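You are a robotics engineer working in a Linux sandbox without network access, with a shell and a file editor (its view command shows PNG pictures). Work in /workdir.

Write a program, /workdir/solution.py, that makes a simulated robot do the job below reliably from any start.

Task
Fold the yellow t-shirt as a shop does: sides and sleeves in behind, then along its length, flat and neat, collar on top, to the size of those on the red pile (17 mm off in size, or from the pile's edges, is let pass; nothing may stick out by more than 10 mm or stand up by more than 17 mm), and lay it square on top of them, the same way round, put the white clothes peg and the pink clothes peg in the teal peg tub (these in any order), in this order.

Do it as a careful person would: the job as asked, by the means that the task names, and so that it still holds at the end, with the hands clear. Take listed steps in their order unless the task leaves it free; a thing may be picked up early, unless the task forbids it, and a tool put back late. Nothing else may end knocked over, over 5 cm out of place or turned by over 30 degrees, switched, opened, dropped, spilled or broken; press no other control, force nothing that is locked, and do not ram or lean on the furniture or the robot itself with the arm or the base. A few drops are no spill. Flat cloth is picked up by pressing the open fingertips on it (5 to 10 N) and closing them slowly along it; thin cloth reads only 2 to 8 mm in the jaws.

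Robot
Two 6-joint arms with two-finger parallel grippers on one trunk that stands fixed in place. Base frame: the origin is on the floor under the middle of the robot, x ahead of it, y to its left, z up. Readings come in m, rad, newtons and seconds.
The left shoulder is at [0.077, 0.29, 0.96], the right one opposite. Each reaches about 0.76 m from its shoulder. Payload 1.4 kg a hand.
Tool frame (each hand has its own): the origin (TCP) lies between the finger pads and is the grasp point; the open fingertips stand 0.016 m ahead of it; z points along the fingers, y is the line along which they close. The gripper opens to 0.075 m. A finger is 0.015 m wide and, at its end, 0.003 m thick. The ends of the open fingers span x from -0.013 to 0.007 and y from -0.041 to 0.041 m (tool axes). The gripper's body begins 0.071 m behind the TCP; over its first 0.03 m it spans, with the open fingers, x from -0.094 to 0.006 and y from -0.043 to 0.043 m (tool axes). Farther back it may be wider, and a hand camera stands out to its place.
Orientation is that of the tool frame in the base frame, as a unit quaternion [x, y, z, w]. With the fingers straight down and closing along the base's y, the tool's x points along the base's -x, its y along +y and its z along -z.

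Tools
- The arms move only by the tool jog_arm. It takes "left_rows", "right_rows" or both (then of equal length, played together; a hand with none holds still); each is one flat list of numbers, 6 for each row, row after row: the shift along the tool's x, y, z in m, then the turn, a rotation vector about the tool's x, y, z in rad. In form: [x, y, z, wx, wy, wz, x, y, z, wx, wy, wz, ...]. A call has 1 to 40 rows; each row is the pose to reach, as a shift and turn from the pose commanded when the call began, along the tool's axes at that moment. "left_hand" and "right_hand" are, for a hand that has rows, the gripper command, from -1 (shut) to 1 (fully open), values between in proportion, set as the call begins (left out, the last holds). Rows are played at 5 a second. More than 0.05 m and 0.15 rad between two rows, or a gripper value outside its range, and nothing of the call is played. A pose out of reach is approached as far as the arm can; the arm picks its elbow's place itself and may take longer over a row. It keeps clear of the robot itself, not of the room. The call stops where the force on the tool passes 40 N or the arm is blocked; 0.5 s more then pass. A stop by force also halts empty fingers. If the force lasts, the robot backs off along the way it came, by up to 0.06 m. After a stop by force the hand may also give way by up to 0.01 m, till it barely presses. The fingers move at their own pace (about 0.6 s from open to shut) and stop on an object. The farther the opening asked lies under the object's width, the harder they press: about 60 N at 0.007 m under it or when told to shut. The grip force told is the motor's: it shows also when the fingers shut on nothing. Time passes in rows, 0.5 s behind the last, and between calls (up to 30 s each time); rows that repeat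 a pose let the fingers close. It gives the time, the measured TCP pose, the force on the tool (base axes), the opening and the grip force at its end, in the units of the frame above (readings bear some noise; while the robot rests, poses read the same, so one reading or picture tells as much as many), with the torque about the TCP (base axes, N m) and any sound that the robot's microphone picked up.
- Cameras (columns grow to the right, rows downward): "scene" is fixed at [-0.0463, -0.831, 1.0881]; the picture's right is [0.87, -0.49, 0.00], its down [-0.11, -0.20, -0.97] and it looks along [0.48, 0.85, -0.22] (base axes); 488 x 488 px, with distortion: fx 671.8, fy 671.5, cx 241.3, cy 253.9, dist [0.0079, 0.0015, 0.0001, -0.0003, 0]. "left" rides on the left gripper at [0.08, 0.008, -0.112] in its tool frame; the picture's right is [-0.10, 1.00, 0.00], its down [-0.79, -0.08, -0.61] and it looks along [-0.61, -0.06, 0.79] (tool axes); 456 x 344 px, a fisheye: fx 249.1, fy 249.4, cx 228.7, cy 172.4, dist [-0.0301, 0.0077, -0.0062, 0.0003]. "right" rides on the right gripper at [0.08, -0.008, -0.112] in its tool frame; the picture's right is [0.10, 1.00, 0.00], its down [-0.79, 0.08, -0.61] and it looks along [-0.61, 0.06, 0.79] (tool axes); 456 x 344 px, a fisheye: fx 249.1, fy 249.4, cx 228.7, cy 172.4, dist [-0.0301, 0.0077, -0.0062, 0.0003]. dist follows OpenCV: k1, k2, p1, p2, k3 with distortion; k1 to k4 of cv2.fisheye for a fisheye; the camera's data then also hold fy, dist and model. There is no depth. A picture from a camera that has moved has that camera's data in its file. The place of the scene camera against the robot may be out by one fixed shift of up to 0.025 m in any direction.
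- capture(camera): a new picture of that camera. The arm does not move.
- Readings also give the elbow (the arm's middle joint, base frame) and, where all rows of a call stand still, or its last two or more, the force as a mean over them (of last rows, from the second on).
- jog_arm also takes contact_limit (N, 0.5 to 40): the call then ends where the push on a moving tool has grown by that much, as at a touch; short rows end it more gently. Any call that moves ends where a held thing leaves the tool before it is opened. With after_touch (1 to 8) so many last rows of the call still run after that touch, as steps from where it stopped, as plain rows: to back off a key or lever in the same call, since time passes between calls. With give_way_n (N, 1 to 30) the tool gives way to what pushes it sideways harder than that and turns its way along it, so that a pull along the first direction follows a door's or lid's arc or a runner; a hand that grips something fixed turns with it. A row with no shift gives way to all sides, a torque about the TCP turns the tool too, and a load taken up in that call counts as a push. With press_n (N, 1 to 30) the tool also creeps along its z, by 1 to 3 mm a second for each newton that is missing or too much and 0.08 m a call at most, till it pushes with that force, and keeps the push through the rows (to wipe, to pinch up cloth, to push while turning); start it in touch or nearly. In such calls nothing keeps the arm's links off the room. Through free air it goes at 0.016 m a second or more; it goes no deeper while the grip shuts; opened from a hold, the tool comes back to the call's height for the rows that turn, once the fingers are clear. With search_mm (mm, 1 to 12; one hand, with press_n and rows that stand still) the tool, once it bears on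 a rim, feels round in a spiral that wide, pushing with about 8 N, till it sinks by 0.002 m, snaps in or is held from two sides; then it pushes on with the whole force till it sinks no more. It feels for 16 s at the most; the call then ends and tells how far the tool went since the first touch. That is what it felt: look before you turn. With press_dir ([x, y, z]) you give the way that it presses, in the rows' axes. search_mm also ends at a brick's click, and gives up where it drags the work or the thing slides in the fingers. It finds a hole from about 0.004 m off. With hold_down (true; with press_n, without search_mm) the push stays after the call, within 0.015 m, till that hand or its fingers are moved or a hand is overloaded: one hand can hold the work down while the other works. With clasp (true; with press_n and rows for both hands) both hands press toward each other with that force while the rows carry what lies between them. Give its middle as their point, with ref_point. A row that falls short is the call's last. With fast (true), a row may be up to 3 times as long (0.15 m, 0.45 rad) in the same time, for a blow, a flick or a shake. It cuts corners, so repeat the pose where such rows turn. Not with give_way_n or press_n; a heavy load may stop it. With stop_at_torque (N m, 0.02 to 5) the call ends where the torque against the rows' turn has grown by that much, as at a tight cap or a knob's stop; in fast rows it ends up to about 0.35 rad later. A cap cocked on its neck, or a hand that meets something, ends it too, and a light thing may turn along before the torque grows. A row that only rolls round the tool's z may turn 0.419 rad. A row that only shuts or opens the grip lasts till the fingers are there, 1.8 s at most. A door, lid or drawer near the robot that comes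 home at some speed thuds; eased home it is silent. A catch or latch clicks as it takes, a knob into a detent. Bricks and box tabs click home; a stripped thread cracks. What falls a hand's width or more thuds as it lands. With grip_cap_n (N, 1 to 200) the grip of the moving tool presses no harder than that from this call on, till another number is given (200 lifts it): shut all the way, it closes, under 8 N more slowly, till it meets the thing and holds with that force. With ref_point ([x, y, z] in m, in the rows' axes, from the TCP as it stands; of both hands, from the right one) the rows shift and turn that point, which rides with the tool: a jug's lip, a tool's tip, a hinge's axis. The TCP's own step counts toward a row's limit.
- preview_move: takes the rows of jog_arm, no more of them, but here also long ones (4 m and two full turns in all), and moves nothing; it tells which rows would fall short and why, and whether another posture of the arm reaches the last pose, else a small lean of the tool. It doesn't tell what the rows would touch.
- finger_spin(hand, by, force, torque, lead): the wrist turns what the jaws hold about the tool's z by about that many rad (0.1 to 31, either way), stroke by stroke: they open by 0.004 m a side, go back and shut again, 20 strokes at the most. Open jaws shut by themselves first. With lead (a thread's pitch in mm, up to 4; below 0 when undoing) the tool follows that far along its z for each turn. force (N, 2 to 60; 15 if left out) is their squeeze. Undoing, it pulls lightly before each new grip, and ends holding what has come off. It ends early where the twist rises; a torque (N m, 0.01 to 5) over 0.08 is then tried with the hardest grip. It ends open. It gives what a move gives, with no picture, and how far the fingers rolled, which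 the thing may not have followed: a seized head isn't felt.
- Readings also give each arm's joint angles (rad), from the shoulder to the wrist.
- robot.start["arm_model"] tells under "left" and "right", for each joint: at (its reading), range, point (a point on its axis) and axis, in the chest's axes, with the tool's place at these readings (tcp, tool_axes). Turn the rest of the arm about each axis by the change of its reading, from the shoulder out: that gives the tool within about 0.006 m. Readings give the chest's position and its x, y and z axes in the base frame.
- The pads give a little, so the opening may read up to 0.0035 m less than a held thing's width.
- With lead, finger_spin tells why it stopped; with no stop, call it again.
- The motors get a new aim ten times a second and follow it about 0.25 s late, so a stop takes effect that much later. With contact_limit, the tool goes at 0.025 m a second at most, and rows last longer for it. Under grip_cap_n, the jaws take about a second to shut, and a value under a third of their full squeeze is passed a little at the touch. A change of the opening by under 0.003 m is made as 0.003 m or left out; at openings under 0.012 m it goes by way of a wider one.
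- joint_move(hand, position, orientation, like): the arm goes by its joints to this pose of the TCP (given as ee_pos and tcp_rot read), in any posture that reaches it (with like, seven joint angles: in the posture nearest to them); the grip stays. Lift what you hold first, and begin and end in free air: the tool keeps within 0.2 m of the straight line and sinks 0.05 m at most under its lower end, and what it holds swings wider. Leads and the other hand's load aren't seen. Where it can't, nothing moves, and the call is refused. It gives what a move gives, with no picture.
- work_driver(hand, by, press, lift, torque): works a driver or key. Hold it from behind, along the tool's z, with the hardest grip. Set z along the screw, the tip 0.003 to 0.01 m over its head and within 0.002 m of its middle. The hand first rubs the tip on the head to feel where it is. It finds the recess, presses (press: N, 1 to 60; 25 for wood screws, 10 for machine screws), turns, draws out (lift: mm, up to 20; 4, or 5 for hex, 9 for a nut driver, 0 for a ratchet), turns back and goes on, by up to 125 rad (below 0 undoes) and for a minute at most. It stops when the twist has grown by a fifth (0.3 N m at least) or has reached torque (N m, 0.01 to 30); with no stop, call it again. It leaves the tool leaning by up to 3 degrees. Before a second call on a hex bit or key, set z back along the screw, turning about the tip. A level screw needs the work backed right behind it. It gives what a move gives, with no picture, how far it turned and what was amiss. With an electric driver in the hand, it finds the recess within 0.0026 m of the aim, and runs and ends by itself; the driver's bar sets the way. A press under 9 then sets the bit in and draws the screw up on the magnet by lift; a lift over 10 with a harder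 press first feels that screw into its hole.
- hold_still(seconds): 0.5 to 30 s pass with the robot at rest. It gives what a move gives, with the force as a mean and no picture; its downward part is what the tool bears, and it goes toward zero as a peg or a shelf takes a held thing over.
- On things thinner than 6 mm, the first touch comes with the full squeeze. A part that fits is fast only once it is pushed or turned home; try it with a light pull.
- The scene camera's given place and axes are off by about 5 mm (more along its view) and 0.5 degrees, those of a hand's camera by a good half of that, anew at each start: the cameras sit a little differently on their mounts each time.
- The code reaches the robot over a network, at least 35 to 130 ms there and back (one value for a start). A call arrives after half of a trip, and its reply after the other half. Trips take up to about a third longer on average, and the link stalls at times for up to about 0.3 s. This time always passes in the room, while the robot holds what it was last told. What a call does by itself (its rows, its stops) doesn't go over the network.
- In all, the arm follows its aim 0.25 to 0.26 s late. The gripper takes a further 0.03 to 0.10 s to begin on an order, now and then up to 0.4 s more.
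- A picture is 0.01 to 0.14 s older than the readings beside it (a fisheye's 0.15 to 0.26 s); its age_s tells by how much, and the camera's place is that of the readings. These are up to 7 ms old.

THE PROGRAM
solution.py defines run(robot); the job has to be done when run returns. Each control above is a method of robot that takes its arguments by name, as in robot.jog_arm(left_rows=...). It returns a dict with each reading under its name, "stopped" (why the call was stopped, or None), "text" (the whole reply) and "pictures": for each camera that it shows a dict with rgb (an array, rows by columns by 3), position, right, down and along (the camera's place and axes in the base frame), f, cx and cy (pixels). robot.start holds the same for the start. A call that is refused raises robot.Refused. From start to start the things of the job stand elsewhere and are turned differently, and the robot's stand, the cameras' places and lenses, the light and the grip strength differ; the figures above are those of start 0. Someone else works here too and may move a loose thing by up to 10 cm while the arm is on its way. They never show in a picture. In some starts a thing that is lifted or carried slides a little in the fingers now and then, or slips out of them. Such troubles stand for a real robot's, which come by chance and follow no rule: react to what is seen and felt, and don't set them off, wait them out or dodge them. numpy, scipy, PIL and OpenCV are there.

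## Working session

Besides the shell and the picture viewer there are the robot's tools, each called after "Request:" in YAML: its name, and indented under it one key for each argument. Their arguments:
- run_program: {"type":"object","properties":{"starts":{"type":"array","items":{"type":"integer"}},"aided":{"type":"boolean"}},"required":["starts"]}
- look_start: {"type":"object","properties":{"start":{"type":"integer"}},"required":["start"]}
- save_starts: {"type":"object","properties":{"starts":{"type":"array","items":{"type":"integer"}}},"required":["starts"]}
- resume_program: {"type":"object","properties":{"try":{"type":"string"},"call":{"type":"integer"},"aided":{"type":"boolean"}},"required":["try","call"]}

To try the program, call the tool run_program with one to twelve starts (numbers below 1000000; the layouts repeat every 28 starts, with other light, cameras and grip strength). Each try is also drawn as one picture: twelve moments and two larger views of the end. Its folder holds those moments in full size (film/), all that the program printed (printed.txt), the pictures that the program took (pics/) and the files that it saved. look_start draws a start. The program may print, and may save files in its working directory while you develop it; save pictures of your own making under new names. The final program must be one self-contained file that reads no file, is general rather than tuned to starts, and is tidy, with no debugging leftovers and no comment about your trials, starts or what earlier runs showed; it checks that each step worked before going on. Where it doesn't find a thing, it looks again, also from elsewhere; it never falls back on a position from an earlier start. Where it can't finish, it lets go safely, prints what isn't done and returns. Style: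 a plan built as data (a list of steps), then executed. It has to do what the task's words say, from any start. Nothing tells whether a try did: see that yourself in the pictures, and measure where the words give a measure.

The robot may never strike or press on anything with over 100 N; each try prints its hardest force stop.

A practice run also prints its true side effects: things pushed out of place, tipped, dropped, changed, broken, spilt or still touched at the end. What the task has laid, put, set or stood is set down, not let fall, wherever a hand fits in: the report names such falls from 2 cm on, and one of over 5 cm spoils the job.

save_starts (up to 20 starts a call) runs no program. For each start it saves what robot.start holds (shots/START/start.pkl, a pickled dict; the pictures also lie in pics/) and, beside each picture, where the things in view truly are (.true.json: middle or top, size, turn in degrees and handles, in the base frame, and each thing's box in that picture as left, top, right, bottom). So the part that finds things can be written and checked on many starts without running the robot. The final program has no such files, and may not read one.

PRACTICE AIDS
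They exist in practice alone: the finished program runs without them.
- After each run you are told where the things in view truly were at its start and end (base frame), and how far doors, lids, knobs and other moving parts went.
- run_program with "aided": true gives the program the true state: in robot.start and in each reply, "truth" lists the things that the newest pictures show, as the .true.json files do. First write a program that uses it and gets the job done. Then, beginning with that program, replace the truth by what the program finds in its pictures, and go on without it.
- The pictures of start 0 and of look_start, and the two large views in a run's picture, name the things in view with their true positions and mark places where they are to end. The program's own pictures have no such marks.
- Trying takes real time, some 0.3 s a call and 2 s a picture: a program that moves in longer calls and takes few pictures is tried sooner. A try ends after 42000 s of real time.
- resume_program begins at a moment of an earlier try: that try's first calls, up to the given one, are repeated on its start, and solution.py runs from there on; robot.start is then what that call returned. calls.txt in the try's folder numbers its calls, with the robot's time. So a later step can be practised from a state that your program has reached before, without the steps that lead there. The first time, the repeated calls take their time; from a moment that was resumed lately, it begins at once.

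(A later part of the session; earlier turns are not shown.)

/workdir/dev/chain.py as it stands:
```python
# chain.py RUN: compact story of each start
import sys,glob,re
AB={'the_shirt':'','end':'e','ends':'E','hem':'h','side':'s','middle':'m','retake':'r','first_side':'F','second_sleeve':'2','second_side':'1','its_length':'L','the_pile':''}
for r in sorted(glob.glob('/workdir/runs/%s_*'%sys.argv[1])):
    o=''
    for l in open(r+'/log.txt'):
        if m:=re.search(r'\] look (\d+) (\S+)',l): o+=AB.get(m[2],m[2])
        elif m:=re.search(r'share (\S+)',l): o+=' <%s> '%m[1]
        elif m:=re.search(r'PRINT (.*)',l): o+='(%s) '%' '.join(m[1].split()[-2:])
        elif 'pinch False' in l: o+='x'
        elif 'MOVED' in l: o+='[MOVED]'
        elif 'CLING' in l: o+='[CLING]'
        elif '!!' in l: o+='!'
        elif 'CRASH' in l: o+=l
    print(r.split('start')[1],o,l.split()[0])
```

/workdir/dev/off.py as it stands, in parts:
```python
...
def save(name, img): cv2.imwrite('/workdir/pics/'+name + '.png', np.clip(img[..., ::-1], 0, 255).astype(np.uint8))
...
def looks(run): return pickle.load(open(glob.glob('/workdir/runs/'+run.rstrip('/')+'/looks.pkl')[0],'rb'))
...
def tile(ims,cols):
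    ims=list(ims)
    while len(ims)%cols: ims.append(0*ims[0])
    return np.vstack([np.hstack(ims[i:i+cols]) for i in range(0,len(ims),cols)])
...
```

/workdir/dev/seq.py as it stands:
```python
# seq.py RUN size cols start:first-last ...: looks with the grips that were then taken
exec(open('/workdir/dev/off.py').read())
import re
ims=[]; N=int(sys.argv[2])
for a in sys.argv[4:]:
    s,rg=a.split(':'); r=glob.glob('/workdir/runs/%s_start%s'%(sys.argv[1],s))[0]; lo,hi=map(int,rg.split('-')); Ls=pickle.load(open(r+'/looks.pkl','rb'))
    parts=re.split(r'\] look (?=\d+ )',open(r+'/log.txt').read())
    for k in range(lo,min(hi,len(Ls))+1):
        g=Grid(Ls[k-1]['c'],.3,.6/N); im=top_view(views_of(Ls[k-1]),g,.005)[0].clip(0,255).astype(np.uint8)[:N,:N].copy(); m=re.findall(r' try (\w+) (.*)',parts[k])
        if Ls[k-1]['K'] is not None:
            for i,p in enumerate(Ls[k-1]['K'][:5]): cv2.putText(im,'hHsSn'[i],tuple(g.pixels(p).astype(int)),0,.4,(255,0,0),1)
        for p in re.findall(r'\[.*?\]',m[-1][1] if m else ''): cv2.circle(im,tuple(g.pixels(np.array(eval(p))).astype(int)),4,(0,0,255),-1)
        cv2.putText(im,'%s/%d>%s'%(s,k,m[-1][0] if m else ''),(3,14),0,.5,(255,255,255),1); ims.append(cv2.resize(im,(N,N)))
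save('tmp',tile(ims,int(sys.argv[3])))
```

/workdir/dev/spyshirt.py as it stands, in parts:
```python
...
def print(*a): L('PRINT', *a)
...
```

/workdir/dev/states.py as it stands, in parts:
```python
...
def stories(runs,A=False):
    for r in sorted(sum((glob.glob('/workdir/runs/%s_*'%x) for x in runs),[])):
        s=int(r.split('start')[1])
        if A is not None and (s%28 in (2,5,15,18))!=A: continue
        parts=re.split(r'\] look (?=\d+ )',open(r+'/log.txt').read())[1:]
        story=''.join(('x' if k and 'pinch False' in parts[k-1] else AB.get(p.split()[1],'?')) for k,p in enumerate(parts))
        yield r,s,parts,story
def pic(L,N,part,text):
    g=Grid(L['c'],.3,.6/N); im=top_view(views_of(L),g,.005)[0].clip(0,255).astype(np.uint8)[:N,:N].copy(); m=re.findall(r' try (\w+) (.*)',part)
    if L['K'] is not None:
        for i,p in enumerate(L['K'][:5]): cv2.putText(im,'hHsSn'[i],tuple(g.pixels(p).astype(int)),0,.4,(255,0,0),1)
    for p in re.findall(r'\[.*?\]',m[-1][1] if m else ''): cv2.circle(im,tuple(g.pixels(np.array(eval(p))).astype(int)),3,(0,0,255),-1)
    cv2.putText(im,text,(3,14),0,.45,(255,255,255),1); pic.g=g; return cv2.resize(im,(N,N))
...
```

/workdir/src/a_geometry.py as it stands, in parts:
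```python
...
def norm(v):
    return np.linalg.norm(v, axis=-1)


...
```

Request:
run_program:
  starts: [324,327,328,330,332,336,337,338,341,342,349,351]
  aided: true

```text
start 324: the program ran to its end; ended at 973 s after 580 calls; force stops 0; side effects: none; picture: runs/068_start324/film.png
truly, at the start (base frame, m): yellow t-shirt middle [0.414, 0.307, 0.766], its own corners (two of the hem, then the upper outer ends) [[0.43, 0.316, 0.741], [0.364, 0.327, 0.741], [0.322, 0.334, 0.745], [0.512, 0.311, 0.741]], the middle of its top edge [0.325, 0.381, 0.741], 24% lying open; white clothes peg middle [0.463, 0.005, 0.748], turned -65.0 degrees; pink clothes peg middle [0.491, -0.089, 0.748], turned 30.0 degrees
truly, at the end (base frame, m): yellow t-shirt middle [0.436, 0.353, 0.762], its own corners (two of the hem, then the upper outer ends) [[0.437, 0.425, 0.741], [0.529, 0.465, 0.742], [0.397, 0.339, 0.779], [0.487, 0.339, 0.775]], the middle of its top edge [0.504, 0.374, 0.746], 24% lying open; white clothes peg middle [0.621, -0.093, 0.748], turned -166.0 degrees; teal peg tub top [0.606, -0.174, 0.744], turned -28.0 degrees; pink clothes peg middle [0.515, -0.143, 0.748], turned 91.0 degrees

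start 327: the program ran to its end; ended at 847 s after 518 calls; force stops 0; side effects: none; picture: runs/068_start327/film.png
truly, at the start (base frame, m): yellow t-shirt middle [0.507, 0.124, 0.766], its own corners (two of the hem, then the upper outer ends) [[0.524, 0.114, 0.741], [0.5, 0.177, 0.741], [0.484, 0.216, 0.745], [0.56, 0.04, 0.741]], the middle of its top edge [0.526, 0.237, 0.741], 24% lying open; white clothes peg middle [0.449, -0.034, 0.748], turned -68.0 degrees; teal peg tub top [0.391, -0.316, 0.744], turned -99.0 degrees; pink clothes peg middle [0.413, -0.115, 0.748], turned -11.0 degrees; teal peg tub middle [0.391, -0.316, 0.76], turned -99.0 degrees
truly, at the end (base frame, m): yellow t-shirt middle [0.606, -0.234, 0.795], its own corners (two of the hem, then the upper outer ends) [[0.652, -0.189, 0.789], [0.644, -0.22, 0.797], [0.616, -0.263, 0.791], [0.687, -0.251, 0.798]], the middle of its top edge [0.713, -0.166, 0.783], 30% lying open; white clothes peg middle [0.399, -0.316, 0.752], turned -97.0 degrees; teal peg tub top [0.391, -0.316, 0.744], turned -99.0 degrees; pink clothes peg middle [0.691, -0.35, 0.748], turned -6.0 degrees; teal peg tub middle [0.391, -0.316, 0.76], turned -99.0 degrees
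truly, parts that move: top dark chest of drawers dark drawer slides from 0 (shut) to 313 (open) mm: 0 at the start, 0 to 0 on the way, 0 at the end

start 328: the program ran to its end; ended at 883 s after 508 calls; force stops 0; side effects: none; picture: runs/068_start328/film.png
truly, at the start (base frame, m): yellow t-shirt middle [0.534, 0.133, 0.766], its own corners (two of the hem, then the upper outer ends) [[0.553, 0.13, 0.741], [0.506, 0.179, 0.741], [0.477, 0.209, 0.745], [0.615, 0.076, 0.741]], the middle of its top edge [0.507, 0.245, 0.741], 24% lying open; white clothes peg middle [0.283, -0.176, 0.748], turned 86.0 degrees; teal peg tub top [0.327, -0.292, 0.744], turned 103.0 degrees; pink clothes peg middle [0.372, -0.088, 0.748], turned -104.0 degrees; teal peg tub middle [0.327, -0.292, 0.76], turned 103.0 degrees; folded red t-shirt middle [0.58, -0.114, 0.771], turned -61.0 degrees; folded red t-shirt middle [0.576, -0.116, 0.75], turned -64.0 degrees
truly, at the end (base frame, m): yellow t-shirt middle [0.486, 0.264, 0.752], its own corners (two of the hem, then the upper outer ends) [[0.543, 0.291, 0.763], [0.634, 0.475, 0.745], [0.519, 0.168, 0.747], [0.457, 0.095, 0.741]], the middle of its top edge [0.41, 0.171, 0.742], 44% lying open; white clothes peg middle [0.283, -0.176, 0.748], turned 86.0 degrees; teal peg tub top [0.327, -0.292, 0.744], turned 103.0 degrees; pink clothes peg middle [0.592, -0.318, 0.748], turned -144.0 degrees; brass oil cup middle [0.37, 0.675, 0.758], turned 180.0 degrees; teal peg tub middle [0.327, -0.292, 0.76], turned 103.0 degrees; brass oil cup middle [0.37, 0.747, 0.758], turned 180.0 degrees
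truly, parts that move: top dark chest of drawers dark drawer slides from 0 (shut) to 313 (open) mm: 0 at the start, 0 to 0 on the way, 0 at the end

start 330: the program ran to its end; ended at 897 s after 549 calls; force stops 0; side effects: none; picture: runs/068_start330/film.png
truly, at the start (base frame, m): yellow t-shirt middle [0.589, 0.332, 0.766], its own corners (two of the hem, then the upper outer ends) [[0.606, 0.325, 0.741], [0.575, 0.384, 0.741], [0.554, 0.421, 0.745], [0.652, 0.256, 0.741]], the middle of its top edge [0.593, 0.447, 0.741], 24% lying open; white clothes peg middle [0.379, 0.014, 0.748], turned 8.0 degrees; teal peg tub top [0.386, -0.145, 0.744], turned -107.0 degrees; pink clothes peg middle [0.491, 0.056, 0.748], turned 32.0 degrees; teal peg tub middle [0.386, -0.145, 0.76], turned -107.0 degrees
truly, at the end (base frame, m): yellow t-shirt middle [0.455, 0.323, 0.748], its own corners (two of the hem, then the upper outer ends) [[0.48, 0.31, 0.759], [0.591, 0.551, 0.746], [0.495, 0.279, 0.745], [0.386, 0.116, 0.749]], the middle of its top edge [0.313, 0.226, 0.748], 48% lying open; white clothes peg middle [0.447, -0.205, 0.748], turned 34.0 degrees; teal peg tub top [0.386, -0.145, 0.744], turned -107.0 degrees; pink clothes peg middle [0.45, -0.079, 0.748], turned 95.0 degrees
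truly, parts that move: top dark chest of drawers dark drawer slides from 0 (shut) to 313 (open) mm: 0 at the start, 0 to 0 on the way, 0 at the end

start 332: the program ran to its end; ended at 1000 s after 554 calls; force stops 0; side effects: none; picture: runs/068_start332/film.png
truly, at the start (base frame, m): yellow t-shirt middle [0.603, 0.07, 0.766], its own corners (two of the hem, then the upper outer ends) [[0.622, 0.071, 0.741], [0.568, 0.11, 0.741], [0.533, 0.134, 0.745], [0.693, 0.029, 0.741]], the middle of its top edge [0.556, 0.175, 0.741], 24% lying open; white clothes peg middle [0.494, -0.101, 0.748], turned -68.0 degrees; teal peg tub top [0.454, -0.288, 0.744], turned -66.0 degrees; pink clothes peg middle [0.418, -0.145, 0.748], turned 150.0 degrees; teal peg tub middle [0.454, -0.288, 0.76], turned -66.0 degrees
truly, at the end (base frame, m): yellow t-shirt middle [0.505, 0.209, 0.762], its own corners (two of the hem, then the upper outer ends) [[0.618, 0.328, 0.747], [0.597, 0.228, 0.742], [0.505, 0.073, 0.786], [0.462, 0.213, 0.741]], the middle of its top edge [0.469, 0.142, 0.742], 32% lying open; white clothes peg middle [0.577, -0.37, 0.748], turned -144.0 degrees; teal peg tub top [0.454, -0.288, 0.744], turned -66.0 degrees; pink clothes peg middle [0.382, -0.381, 0.748], turned 149.0 degrees; teal peg tub middle [0.454, -0.288, 0.76], turned -66.0 degrees

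start 336: the program ran to its end; ended at 993 s after 563 calls; force stops 0; side effects: none; picture: runs/068_start336/film.png
truly, at the start (base frame, m): yellow t-shirt middle [0.548, 0.274, 0.766], its own corners (two of the hem, then the upper outer ends) [[0.567, 0.274, 0.741], [0.516, 0.317, 0.741], [0.483, 0.343, 0.745], [0.635, 0.227, 0.741]], the middle of its top edge [0.51, 0.382, 0.741], 24% lying open; white clothes peg middle [0.462, 0.08, 0.748], turned -107.0 degrees; teal peg tub top [0.381, -0.233, 0.744], turned -80.0 degrees; pink clothes peg middle [0.395, -0.083, 0.748], turned -4.0 degrees; teal peg tub middle [0.381, -0.233, 0.76], turned -80.0 degrees; folded red t-shirt middle [0.592, -0.113, 0.771], turned -83.0 degrees; folded red t-shirt middle [0.592, -0.105, 0.75], turned -86.0 degrees
truly, at the end (base frame, m): yellow t-shirt middle [0.566, 0.272, 0.746], its own corners (two of the hem, then the upper outer ends) [[0.499, 0.314, 0.741], [0.653, 0.526, 0.742], [0.345, 0.367, 0.741], [0.695, 0.034, 0.749]], the middle of its top edge [0.457, 0.132, 0.742], 73% lying open; white clothes peg middle [0.621, -0.273, 0.748], turned 152.0 degrees; teal peg tub top [0.381, -0.233, 0.744], turned -80.0 degrees; pink clothes peg middle [0.519, -0.282, 0.748], turned 35.0 degrees; brass oil cup middle [0.42, 0.725, 0.758], turned 180.0 degrees; teal peg tub middle [0.381, -0.233, 0.76], turned -80.0 degrees
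truly, parts that move: top dark chest of drawers dark drawer slides from 0 (shut) to 313 (open) mm: 0 at the start, 0 to 0 on the way, 0 at the end

start 337: the program ran to its end; ended at 973 s after 576 calls; force stops 0; side effects: none; picture: runs/068_start337/film.png
truly, at the start (base frame, m): yellow t-shirt middle [0.54, 0.334, 0.766], its own corners (two of the hem, then the upper outer ends) [[0.558, 0.327, 0.741], [0.524, 0.385, 0.741], [0.503, 0.421, 0.745], [0.606, 0.26, 0.741]], the middle of its top edge [0.541, 0.449, 0.741], 24% lying open; white clothes peg middle [0.339, 0.044, 0.748], turned 112.0 degrees; teal peg tub top [0.341, -0.218, 0.744], turned -83.0 degrees; pink clothes peg middle [0.394, -0.064, 0.748], turned 43.0 degrees; teal peg tub middle [0.341, -0.218, 0.76], turned -83.0 degrees
truly, at the end (base frame, m): yellow t-shirt middle [0.49, 0.212, 0.755], its own corners (two of the hem, then the upper outer ends) [[0.611, 0.078, 0.758], [0.513, 0.042, 0.754], [0.578, 0.189, 0.771], [0.572, 0.216, 0.741]], the middle of its top edge [0.506, 0.285, 0.758], 37% lying open; white clothes peg middle [0.498, -0.227, 0.748], turned 39.0 degrees; teal peg tub top [0.341, -0.218, 0.744], turned -83.0 degrees; pink clothes peg middle [0.575, -0.236, 0.748], turned 43.0 degrees; folded red t-shirt middle [0.61, -0.092, 0.771], turned -106.0 degrees; folded red t-shirt middle [0.609, -0.089, 0.75], turned -108.0 degrees; teal peg tub middle [0.341, -0.218, 0.76], turned -83.0 degrees
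truly, parts that move: top dark chest of drawers dark drawer slides from 0 (shut) to 313 (open) mm: 0 at the start, 0 to 0 on the way, 0 at the end

start 338: the program ran to its end; ended at 857 s after 517 calls; force stops 0; side effects: none; picture: runs/068_start338/film.png
truly, at the start (base frame, m): yellow t-shirt middle [0.373, 0.488, 0.766], its own corners (two of the hem, then the upper outer ends) [[0.387, 0.5, 0.741], [0.321, 0.497, 0.741], [0.279, 0.494, 0.745], [0.469, 0.513, 0.741]], the middle of its top edge [0.271, 0.54, 0.741], 24% lying open; white clothes peg middle [0.396, 0.236, 0.748], turned -72.0 degrees; teal peg tub top [0.566, -0.006, 0.744], turned -62.0 degrees; pink clothes peg middle [0.519, 0.107, 0.748], turned -178.0 degrees; teal peg tub middle [0.566, -0.006, 0.76], turned -62.0 degrees
truly, at the end (base frame, m): yellow t-shirt middle [0.359, 0.581, 0.76], its own corners (two of the hem, then the upper outer ends) [[0.453, 0.418, 0.742], [0.486, 0.441, 0.748], [0.29, 0.635, 0.763], [0.371, 0.583, 0.743]], the middle of its top edge [0.363, 0.623, 0.742], 25% lying open; white clothes peg middle [0.488, 0.027, 0.748], turned -75.0 degrees; teal peg tub top [0.571, -0.006, 0.744], turned -64.0 degrees

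start 341: the program ran to its end; ended at 903 s after 513 calls; force stops 0; side effects: none; picture: runs/068_start341/film.png
truly, at the start (base frame, m): yellow t-shirt middle [0.381, 0.432, 0.766], its own corners (two of the hem, then the upper outer ends) [[0.4, 0.437, 0.741], [0.339, 0.465, 0.741], [0.3, 0.481, 0.745], [0.478, 0.411, 0.741]], the middle of its top edge [0.315, 0.526, 0.741], 24% lying open; white clothes peg middle [0.443, 0.189, 0.748], turned 49.0 degrees; teal peg tub top [0.614, 0.092, 0.744], turned -63.0 degrees; pink clothes peg middle [0.523, 0.15, 0.748], turned 42.0 degrees; teal peg tub middle [0.614, 0.092, 0.76], turned -63.0 degrees
truly, at the end (base frame, m): yellow t-shirt middle [0.412, 0.362, 0.749], its own corners (two of the hem, then the upper outer ends) [[0.414, 0.625, 0.75], [0.335, 0.423, 0.741], [0.596, 0.187, 0.748], [0.199, 0.389, 0.741]], the middle of its top edge [0.373, 0.199, 0.742], 59% lying open; white clothes peg middle [0.539, 0.047, 0.748], turned -20.0 degrees; teal peg tub top [0.614, 0.092, 0.744], turned -63.0 degrees; pink clothes peg middle [0.602, -0.015, 0.748], turned -44.0 degrees; folded red t-shirt middle [0.71, 0.315, 0.771], turned -35.0 degrees; folded red t-shirt middle [0.703, 0.322, 0.75], turned -37.0 degrees; teal peg tub middle [0.614, 0.092, 0.76], turned -63.0 degrees

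start 342: the program ran to its end; ended at 904 s after 526 calls; force stops 0; side effects: none; picture: runs/068_start342/film.png
truly, at the start (base frame, m): yellow t-shirt middle [0.684, 0.153, 0.766], its own corners (two of the hem, then the upper outer ends) [[0.701, 0.146, 0.741], [0.67, 0.205, 0.741], [0.649, 0.242, 0.745], [0.746, 0.077, 0.741]], the middle of its top edge [0.688, 0.268, 0.741], 24% lying open; white clothes peg middle [0.435, -0.135, 0.748], turned -66.0 degrees; teal peg tub top [0.437, -0.352, 0.744], turned -99.0 degrees; pink clothes peg middle [0.424, -0.228, 0.748], turned 3.0 degrees; teal peg tub middle [0.437, -0.352, 0.76], turned -99.0 degrees
truly, at the end (base frame, m): yellow t-shirt middle [0.561, 0.211, 0.758], its own corners (two of the hem, then the upper outer ends) [[0.607, 0.37, 0.768], [0.56, 0.203, 0.783], [0.527, 0.03, 0.744], [0.481, 0.189, 0.754]], the middle of its top edge [0.549, 0.18, 0.742], 33% lying open; white clothes peg middle [0.528, -0.395, 0.748], turned -53.0 degrees; teal peg tub top [0.437, -0.352, 0.744], turned -99.0 degrees; pink clothes peg middle [0.599, -0.405, 0.748], turned -44.0 degrees; folded red t-shirt middle [0.695, -0.279, 0.771], turned -102.0 degrees; folded red t-shirt middle [0.693, -0.278, 0.75], turned -105.0 degrees; teal peg tub middle [0.437, -0.352, 0.76], turned -99.0 degrees
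truly, parts that move: top dark chest of drawers dark drawer slides from 0 (shut) to 313 (open) mm: 0 at the start, 0 to 0 on the way, 0 at the end

start 349: the program ran to its end; ended at 765 s after 486 calls; force stops 0; side effects: none; picture: runs/068_start349/film.png
truly, at the start (base frame, m): yellow t-shirt middle [0.449, 0.173, 0.766], its own corners (two of the hem, then the upper outer ends) [[0.468, 0.175, 0.741], [0.412, 0.211, 0.741], [0.375, 0.232, 0.745], [0.542, 0.138, 0.741]], the middle of its top edge [0.396, 0.275, 0.741], 24% lying open; white clothes peg middle [0.468, -0.018, 0.748], turned -16.0 degrees; pink clothes peg middle [0.536, -0.129, 0.748], turned -173.0 degrees
truly, at the end (base frame, m): yellow t-shirt middle [0.711, -0.033, 0.794], its own corners (two of the hem, then the upper outer ends) [[0.741, 0.033, 0.789], [0.751, -0.004, 0.79], [0.711, -0.014, 0.789], [0.78, 0.0, 0.798]], the middle of its top edge [0.764, 0.08, 0.783], 30% lying open; white clothes peg middle [0.643, -0.269, 0.752], turned -37.0 degrees; teal peg tub top [0.646, -0.254, 0.744], turned -40.0 degrees; pink clothes peg middle [0.659, -0.247, 0.752], turned 139.0 degrees

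start 351: the program ran to its end; ended at 897 s after 528 calls; force stops 0; side effects: none; picture: runs/068_start351/film.png
truly, at the start (base frame, m): yellow t-shirt middle [0.419, 0.421, 0.766], its own corners (two of the hem, then the upper outer ends) [[0.437, 0.424, 0.741], [0.38, 0.457, 0.741], [0.343, 0.478, 0.745], [0.512, 0.389, 0.741]], the middle of its top edge [0.362, 0.521, 0.741], 24% lying open; white clothes peg middle [0.438, 0.174, 0.748], turned 68.0 degrees; teal peg tub top [0.584, 0.007, 0.744], turned -32.0 degrees; pink clothes peg middle [0.527, 0.086, 0.748], turned 32.0 degrees; teal peg tub middle [0.584, 0.007, 0.76], turned -32.0 degrees; folded red t-shirt middle [0.621, 0.283, 0.771], turned -68.0 degrees; folded red t-shirt middle [0.613, 0.288, 0.75], turned -71.0 degrees
truly, at the end (base frame, m): yellow t-shirt middle [0.356, 0.396, 0.753], its own corners (two of the hem, then the upper outer ends) [[0.451, 0.212, 0.749], [0.318, 0.405, 0.741], [0.277, 0.651, 0.759], [0.419, 0.196, 0.752]], the middle of its top edge [0.273, 0.402, 0.746], 37% lying open; white clothes peg middle [0.644, 0.113, 0.748], turned -20.0 degrees; teal peg tub top [0.584, 0.007, 0.744], turned -32.0 degrees; pink clothes peg middle [0.527, 0.086, 0.748], turned 32.0 degrees; folded red t-shirt middle [0.625, 0.285, 0.771], turned -65.0 degrees; folded red t-shirt middle [0.617, 0.288, 0.75], turned -69.0 degrees
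```

```bash
cd /workdir; python3 dev/chain.py 068; for d in runs/068_*; do grep -H -E "RESULT|leant|thud|MOVED" $d/log.txt | sed 's#runs/068_start##; s#/log.txt:# #' | cut -c1-170; done
```

```text
324 [MOVED]eeEhseEssF22L <1.79> (pile's edges) meEssF22L(pile's size) (wall)  [4704|973|c580]
327 eEhssF22L <1.06> (pile's size) meEsF22L <0.82> (of reach) (the tub)  [3744|846|c518]
328 eeEeEsF22L <0.94> (stands up) meEsF22L <0.94> (stands up) m(wall)  [4211|883|c508]
330 eEhssF22L <0.74> (shirt DEV) meEssF22L(pile's size) xeeeE(wall)  [4307|897|c549]
332 eEeEeEeEeEeEeEeEeEseeee(spread out) (wall)  [4395|1000|c554]
336 eEhsseEsF(folded neatly) eeeeEhsF(folded neatly) eEssexEe(wall)  [4296|993|c563]
337 eEhssF22L <0.87> (shirt DEV) meEsseEsF22L <1.36> (pile's edges) (wall)  [4488|973|c576]
338 [MOVED]exeeEssF22x(the shirt) LL <0.82> (shirt DEV) meEsF22L <1.49> (pile's size) (wall)  [4316|857|c517]
341 eEhseEsseEsF22L(pile's size) eeEssF(folded neatly) e(wall)  [4261|903|c513]
342 eEshsF(folded neatly) eEssF(folded neatly) eeEseE!eEeeee(wall)  [4308|904|c526]
349 eEsF22L <0.94> (pile's size) meEsF22L <0.72> [MOVED](Done.)  [3541|765|c486]
351 eeEhseEe[MOVED]EeEeEeeeExheEsse(spread out) (wall)  [4385|897|c528]
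324 [134|131|c111]    MOVED teal peg tub [0.609, -0.17, 0.76] [0.606, -0.174, 0.76]
324 [2944|627|c391]   RESULT [181, 219] [192, 229] [13, 10] -0.205 rclf [22, 14, -5, 7] b 10 h 37 36 share 1.79
327 [2195|508|c321]   RESULT [195, 228] [207, 237] [5, -8] 0.066 rclf [11, -6, 9, 9] b 9 h 38 39 share 1.06
327 [3711|814|c489]   RESULT [185, 236] [193, 241] [5, 0] 0.035 rclf [5, 8, 3, 6] b 7 h 40 39 share 0.82
328 [2300|515|c314]   RESULT [194, 227] [197, 237] [-7, -7] 0.026 rclf [0, -3, 12, 9] b 4 h 42 41 share 0.94
328 [3873|818|c475]   RESULT [189, 220] [193, 223] [-3, -9] 0.003 rclf [0, -12, 4, 6] b 2 h 42 42 share 0.94
330 [2167|483|c322]   RESULT [184, 236] [192, 238] [13, -1] -0.058 rclf [12, 6, -13, 9] b 7 h 37 35 share 0.74
337 [2216|504|c322]   RESULT [185, 224] [191, 227] [16, 0] -0.019 rclf [15, -3, -14, 0] b 6 h 32 39 share 0.87
337 [4368|938|c558]   RESULT [179, 226] [183, 231] [20, -1] -0.023 rclf [16, -1, -23, 3] b 4 h 32 35 share 1.36
338 [133|125|c111]    MOVED teal peg tub [0.567, -0.005, 0.76] [0.571, -0.006, 0.76]
338 [2453|537|c341]   RESULT [186, 223] [197, 227] [12, 11] -0.05 rclf [14, 11, -8, -7] b 9 h 39 32 share 0.82
338 [4125|831|c502]   RESULT [198, 221] [214, 234] [-1, 7] -0.008 rclf [6, 7, 18, -1] b 13 h 41 38 share 1.49
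349 [1828|422|c279]   RESULT [173, 222] [180, 227] [8, 1] 0.032 rclf [2, -1, -7, -4] b 6 h 39 40 share 0.94
349 [3493|714|c442]   RESULT [191, 229] [199, 237] [-3, -9] 0.03 rclf [1, -5, 12, 12] b 7 h 36 32 share 0.72
349 [3513|733|c458]    MOVED teal peg tub [0.654, -0.249, 0.76] [0.645, -0.255, 0.76]
351 [1857|393|c258]    MOVED folded red t-shirt [0.621, 0.283, 0.771] [0.625, 0.285, 0.771]
```

```bash
cd /workdir; grep -n -i "pink" runs/068_start327/log.txt | cut -c1-200 | head -20; tail -22 runs/068_start327/log.txt | cut -c1-200; python3 dev/seq.py 068 200 8 332:1-24
```

```text
5:[110|108|c96]   at pink peg [0.415, -0.109] -0.2
15:[135|134|c115]   at pink peg [0.414, -0.109] -0.19
21:[152|153|c128]   at pink peg [0.696, -0.339] -0.09
232:[3734|840|c511] STEP put the pink peg in the tub
234:[3739|845|c517]   at pink peg [0.694, -0.339] -0.09
251:[3744|846|c518] PRINT put the pink peg in the tub: the pink peg is out of reach
252:[3744|846|c518] PRINT Not done: put the pink peg in the tub
[3733|839|c509]   at tub [0.397, -0.312] 1.44
[3734|840|c511] STEP put the pink peg in the tub
[3736|841|c513]   at tub [0.397, -0.312] 1.43
[3739|845|c517]   at pink peg [0.694, -0.339] -0.09
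[3740|846|c518]   course r 35 625 8.7 r:gap1@11=9 r:gap5@9=6 r:level@11=5
[3741|846|c518]   course r 35 625 8.7 r:gap1@11=9 r:gap5@9=6 r:level@11=5
[3741|846|c518]   course l 35 194251 90.8 l:px@12=91 l:py@11=89 l:pz@11=57
[3741|846|c518]   course l 35 193575 90.8 l:px@12=91 l:py@11=89 l:pz@11=57
[3741|846|c518]   course r 34 623 8.7 r:gap1@11=9 r:gap5@9=6 r:level@11=5
[3742|846|c518]   course r 34 623 8.7 r:gap1@11=9 r:gap5@9=6 r:level@11=5
[3742|846|c518]   course l 34 193294 90.4 l:px@12=90 l:py@11=89 l:pz@11=57
[3742|846|c518]   course l 34 192506 91.1 l:px@12=91 l:py@11=89 l:pz@11=57
[3742|846|c518]   course r 33 624 8.7 r:gap1@11=9 r:gap5@9=6 r:level@11=5
[3743|846|c518]   course r 33 624 8.7 r:gap1@11=9 r:gap5@9=6 r:level@11=5
[3743|846|c518]   course l 33 194095 90.3 l:px@12=90 l:py@11=89 l:pz@11=57
[3743|846|c518]   course l 33 193298 90.8 l:px@12=91 l:py@11=89 l:pz@11=57
[3743|846|c518]   course r 32 625 8.7 r:gap1@11=9 r:gap5@9=6 r:level@11=5
[3743|846|c518]   course r 32 625 8.7 r:gap1@11=9 r:gap5@9=6 r:level@11=5
[3744|846|c518]   course l 32 194899 90.8 l:px@12=91 l:py@11=89 l:pz@11=57
[3744|846|c518]   course l 32 194098 90.8 l:px@12=91 l:py@11=89 l:pz@11=57
[3744|846|c518] PRINT put the pink peg in the tub: the pink peg is out of reach
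[3744|846|c518] PRINT Not done: put the pink peg in the tub
```

View /workdir/pics/tmp.png

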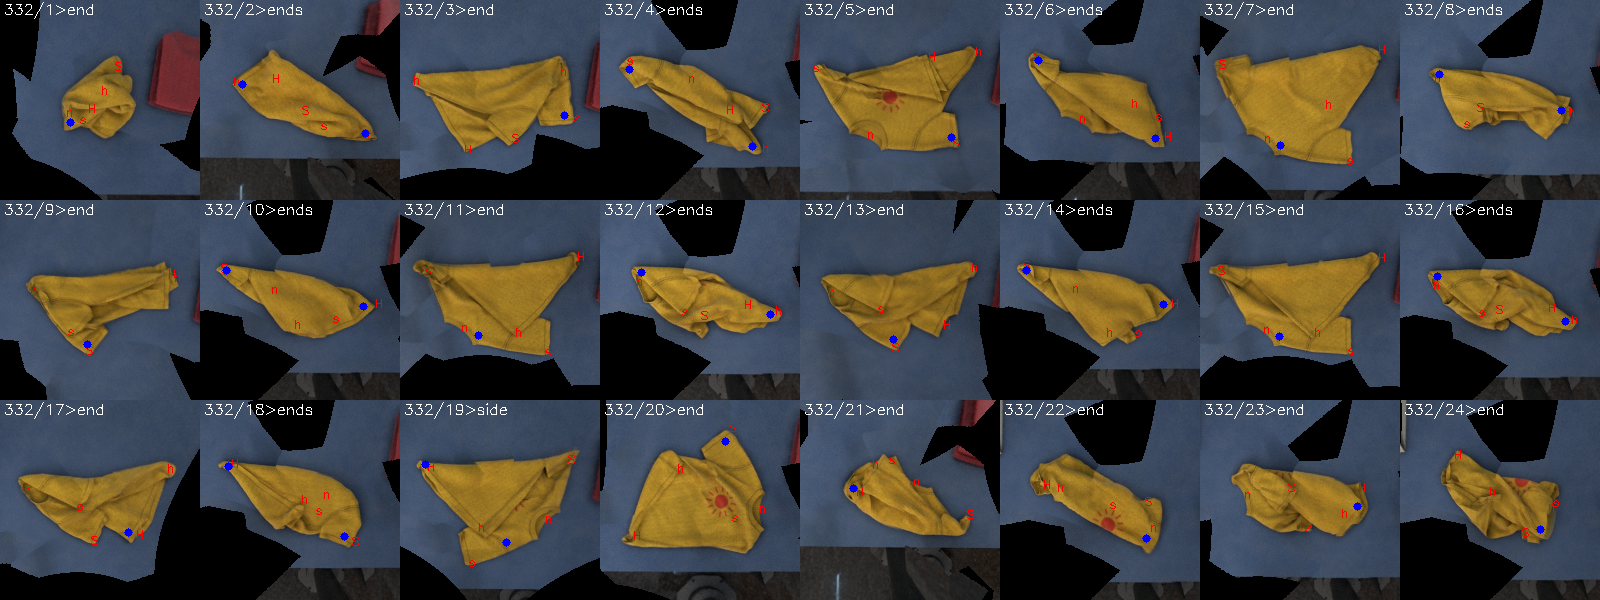

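```bash
cd /workdir; cat dev/states.py; ls -d runs/0[456]*/looks.pkl | cut -c6-8 | uniq -c | tr '\n' ' '
```

```text
# states.py size cols regex skip max RUNS: looks whose story so far ends in regex, with the grips then taken and the story after
exec(open('/workdir/dev/off.py').read())
import re
AB={'the_shirt':'0','end':'e','ends':'E','hem':'h','side':'s','middle':'m','retake':'r','first_side':'F','second_sleeve':'2','second_side':'1','its_length':'L','the_pile':'P'}
def stories(runs,A=False):
    for r in sorted(sum((glob.glob('/workdir/runs/%s_*'%x) for x in runs),[])):
        s=int(r.split('start')[1])
        if A is not None and (s%28 in (2,5,15,18))!=A: continue
        parts=re.split(r'\] look (?=\d+ )',open(r+'/log.txt').read())[1:]
        story=''.join(('x' if k and 'pinch False' in parts[k-1] else AB.get(p.split()[1],'?')) for k,p in enumerate(parts))
        yield r,s,parts,story
def pic(L,N,part,text):
    g=Grid(L['c'],.3,.6/N); im=top_view(views_of(L),g,.005)[0].clip(0,255).astype(np.uint8)[:N,:N].copy(); m=re.findall(r' try (\w+) (.*)',part)
    if L['K'] is not None:
        for i,p in enumerate(L['K'][:5]): cv2.putText(im,'hHsSn'[i],tuple(g.pixels(p).astype(int)),0,.4,(255,0,0),1)
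    for p in re.findall(r'\[.*?\]',m[-1][1] if m else ''): cv2.circle(im,tuple(g.pixels(np.array(eval(p))).astype(int)),3,(0,0,255),-1)
    cv2.putText(im,text,(3,14),0,.45,(255,255,255),1); pic.g=g; return cv2.resize(im,(N,N))
def later(parts,story,k): return ''.join((story[j] if j>k else '')+('T' if 'twisted' in parts[j] else 'N' if 'neatly' in parts[j] else '') for j in range(k,min(k+5,len(story))))
if __name__=='__main__':
    ims=[]; N=int(sys.argv[1]); n=0
    for r,s,parts,story in stories(sys.argv[6:],bool(os.environ.get('A'))):
        Ls=None
        for k in range(len(parts)):
            if re.search(sys.argv[3]+'$',story[:k+1]):
                n+=1
                if int(sys.argv[4])<n<=int(sys.argv[5]):
                    Ls=Ls or pickle.load(open(r+'/looks.pkl','rb')); ims.append(pic(Ls[k],N,parts[k],'%d/%d %s>%s'%(s,k+1,story[max(k-2,0):k+1],later(parts,story,k))))
    print(n); save('tmp',tile(ims,int(sys.argv[2])))
      1 040       1 041       1 042      12 043      11 044      12 045      12 046      12 047      12 048      12 049      12 050       1 051      12 052      12 054      12 055      12 056       1 057       1 058       1 059       1 060       1 061       1 062       1 063       1 064       1 065       1 066       1 067      12 068 
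```

```bash
cd /workdir; cat > dev/diag.py <<'E'
import sys; argv=sys.argv
exec(open('/workdir/dev/states.py').read().split("if __name__")[0])
from collections import defaultdict
R=[]
for r,s,parts,story in stories(argv[1:],None):
    Ls=pickle.load(open(r+'/looks.pkl','rb'))
    for k in range(len(parts)-1):
        if story[k]=='E' and story[k+1]!='x' or 0:
            pass
    for k in range(len(parts)-1):
        m=re.findall(r' try (\w+) (.*)',parts[k])
        if m and m[-1][0]=='ends' and story[k+1]=='E' and Ls[k]['K'] is not None:
            P=[np.array(eval(p)) for p in re.findall(r'\[.*?\]',m[-1][1])]; K=np.array(Ls[k]['K'][:5])
            t=''
            for p in P:
                d=norm(K-p); t+='hhssn'[d.argmin()] if d.min()<.055 else '-'
            R.append((r[-12:],k,t,norm(P[0]-P[1]),story[k+2:k+7]))
pickle.dump(R,open('/tmp/diag.pkl','wb'))
D=defaultdict(list)
for x in R: D[x[2]].append(x)
from collections import Counter
for t,v in sorted(D.items(),key=lambda x:-len(x[1])):
    print(t,len(v),np.round(np.percentile([x[3] for x in v],[5,25,50,75,95]),3),Counter(x[4][:1] for x in v).most_common(4),'F within 5: %.2f'%np.mean(['F' in x[4] for x in v]))
E
python3 dev/diag.py 050 052 054 055 056 068
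```

```text
Traceback (most recent call last):
  File "/workdir/dev/diag.py", line 16, in <module>
    d=norm(K-p); t+='hhssn'[d.argmin()] if d.min()<.055 else '-'
           ~^~
ValueError: operands could not be broadcast together with shapes (5,3) (2,) 
```

```bash
cd /workdir; sed -i "s/K=np.array(Ls\[k\]\['K'\]\[:5\])/K=np.array(Ls[k]['K'][:5])[:,:2]/" dev/diag.py; python3 dev/diag.py 050 052 054 055 056 068
```

```text
sh 108 [0.381 0.403 0.422 0.44  0.456] [('s', 54), ('e', 31), ('h', 13), ('', 5)] F within 5: 0.39
ss 69 [0.376 0.387 0.404 0.416 0.433] [('h', 46), ('e', 12), ('x', 9), ('', 1)] F within 5: 0.41
hs 63 [0.386 0.406 0.424 0.436 0.453] [('e', 45), ('s', 12), ('0', 2), ('', 2)] F within 5: 0.21
nh 36 [0.375 0.393 0.4   0.406 0.42 ] [('s', 17), ('e', 16), ('', 2), ('x', 1)] F within 5: 0.33
-h 13 [0.373 0.388 0.405 0.417 0.431] [('e', 10), ('s', 2), ('', 1)] F within 5: 0.15
hn 11 [0.376 0.383 0.396 0.403 0.413] [('e', 11)] F within 5: 0.09
n- 11 [0.376 0.386 0.405 0.411 0.415] [('e', 10), ('s', 1)] F within 5: 0.09
h- 5 [0.39  0.392 0.406 0.424 0.425] [('e', 4), ('', 1)] F within 5: 0.20
s- 5 [0.372 0.382 0.394 0.396 0.403] [('e', 5)] F within 5: 0.00
-n 3 [0.371 0.373 0.375 0.38  0.384] [('e', 3)] F within 5: 0.00
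-s 2 [0.374 0.377 0.382 0.387 0.391] [('s', 1), ('h', 1)] F within 5: 0.50
-- 1 [0.396 0.396 0.396 0.396 0.396] [('e', 1)] F within 5: 0.00
```

```bash
cd /workdir; cat > /tmp/t.py <<'E'
import pickle
from collections import defaultdict,Counter
R=pickle.load(open('/tmp/diag.pkl','rb')); I={(x[0],x[1]):x for x in R}
D=defaultdict(Counter)
for x in R:
    if x[4].startswith('e'):
        n=I.get((x[0],x[1]+2)); D[x[2]][n[2] if n else x[4][:2]]+=1
for t,c in D.items(): print(t,c.most_common())
E
python3 /tmp/t.py; cat > dev/diag2.py <<'E'
import sys; argv=sys.argv
exec(open('/workdir/dev/states.py').read().split("if __name__")[0])
R=[x for x in pickle.load(open('/tmp/diag.pkl','rb')) if x[2]==argv[1] and x[4].startswith('e') and x[0][:3]>='054']
S={r[-12:]:(r,parts,story) for r,s,parts,story in stories(['054','055','056','068'],None)}
ims=[]
for x in R[-36:]:
    r,parts,story=S[x[0]]; Ls=pickle.load(open(r+'/looks.pkl','rb')); k=x[1]+1
    ims.append(pic(Ls[k],190,parts[k],'%s/%d %s'%(x[0][-3:],k+1,x[4])))
save('tmp',tile(ims,9))
E
python3 dev/diag2.py sh
```

```text
ss [('nh', 6), ('sh', 2), ('hs', 2), ('n-', 1), ('ee', 1)]
hs [('ex', 12), ('hs', 10), ('sh', 8), ('ss', 5), ('hn', 4), ('e', 3), ('h-', 2), ('ee', 1)]
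sh [('sh', 12), ('ss', 6), ('hs', 3), ('ee', 3), ('nh', 3), ('e', 2), ('-h', 1), ('ex', 1)]
-h [('ss', 4), ('ee', 2), ('e', 2), ('nh', 1), ('e0', 1)]
nh [('ss', 3), ('hs', 3), ('sh', 3), ('s-', 2), ('nh', 2), ('e', 1), ('-h', 1), ('ee', 1)]
-n [('hs', 1), ('ee', 1), ('ex', 1)]
hn [('sh', 6), ('hs', 3), ('ex', 1), ('ee', 1)]
-- [('hs', 1)]
n- [('n-', 6), ('sh', 2), ('nh', 1), ('s-', 1)]
h- [('sh', 2), ('hs', 1), ('ee', 1)]
s- [('ss', 2), ('n-', 1), ('-h', 1), ('nh', 1)]
```

View /workdir/pics/tmp.png

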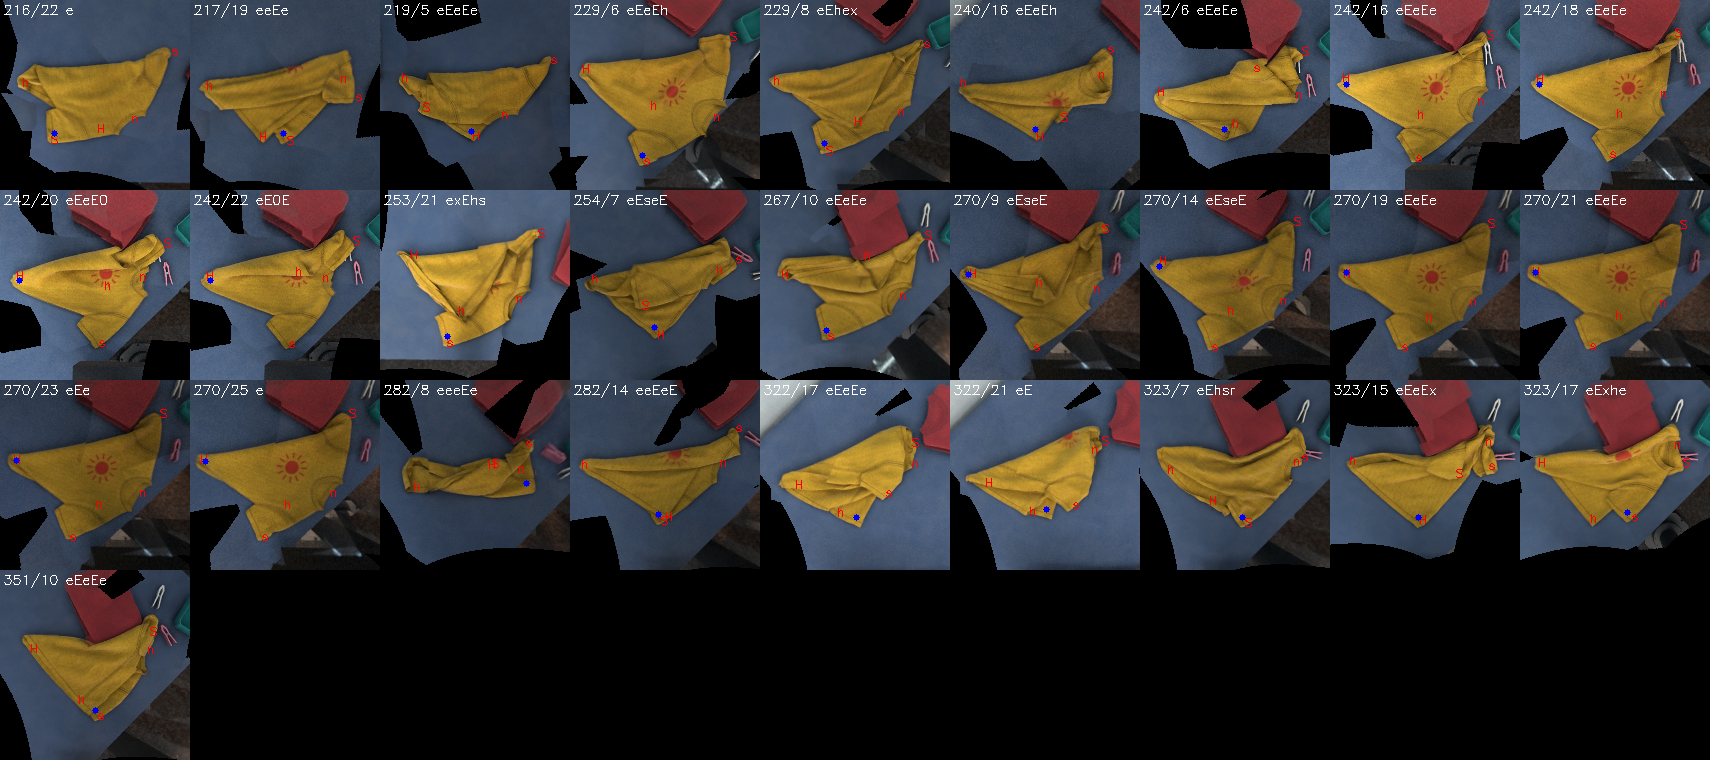

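```bash
cd /workdir; python3 dev/diag2.py hs
```

```text
(no output)
```

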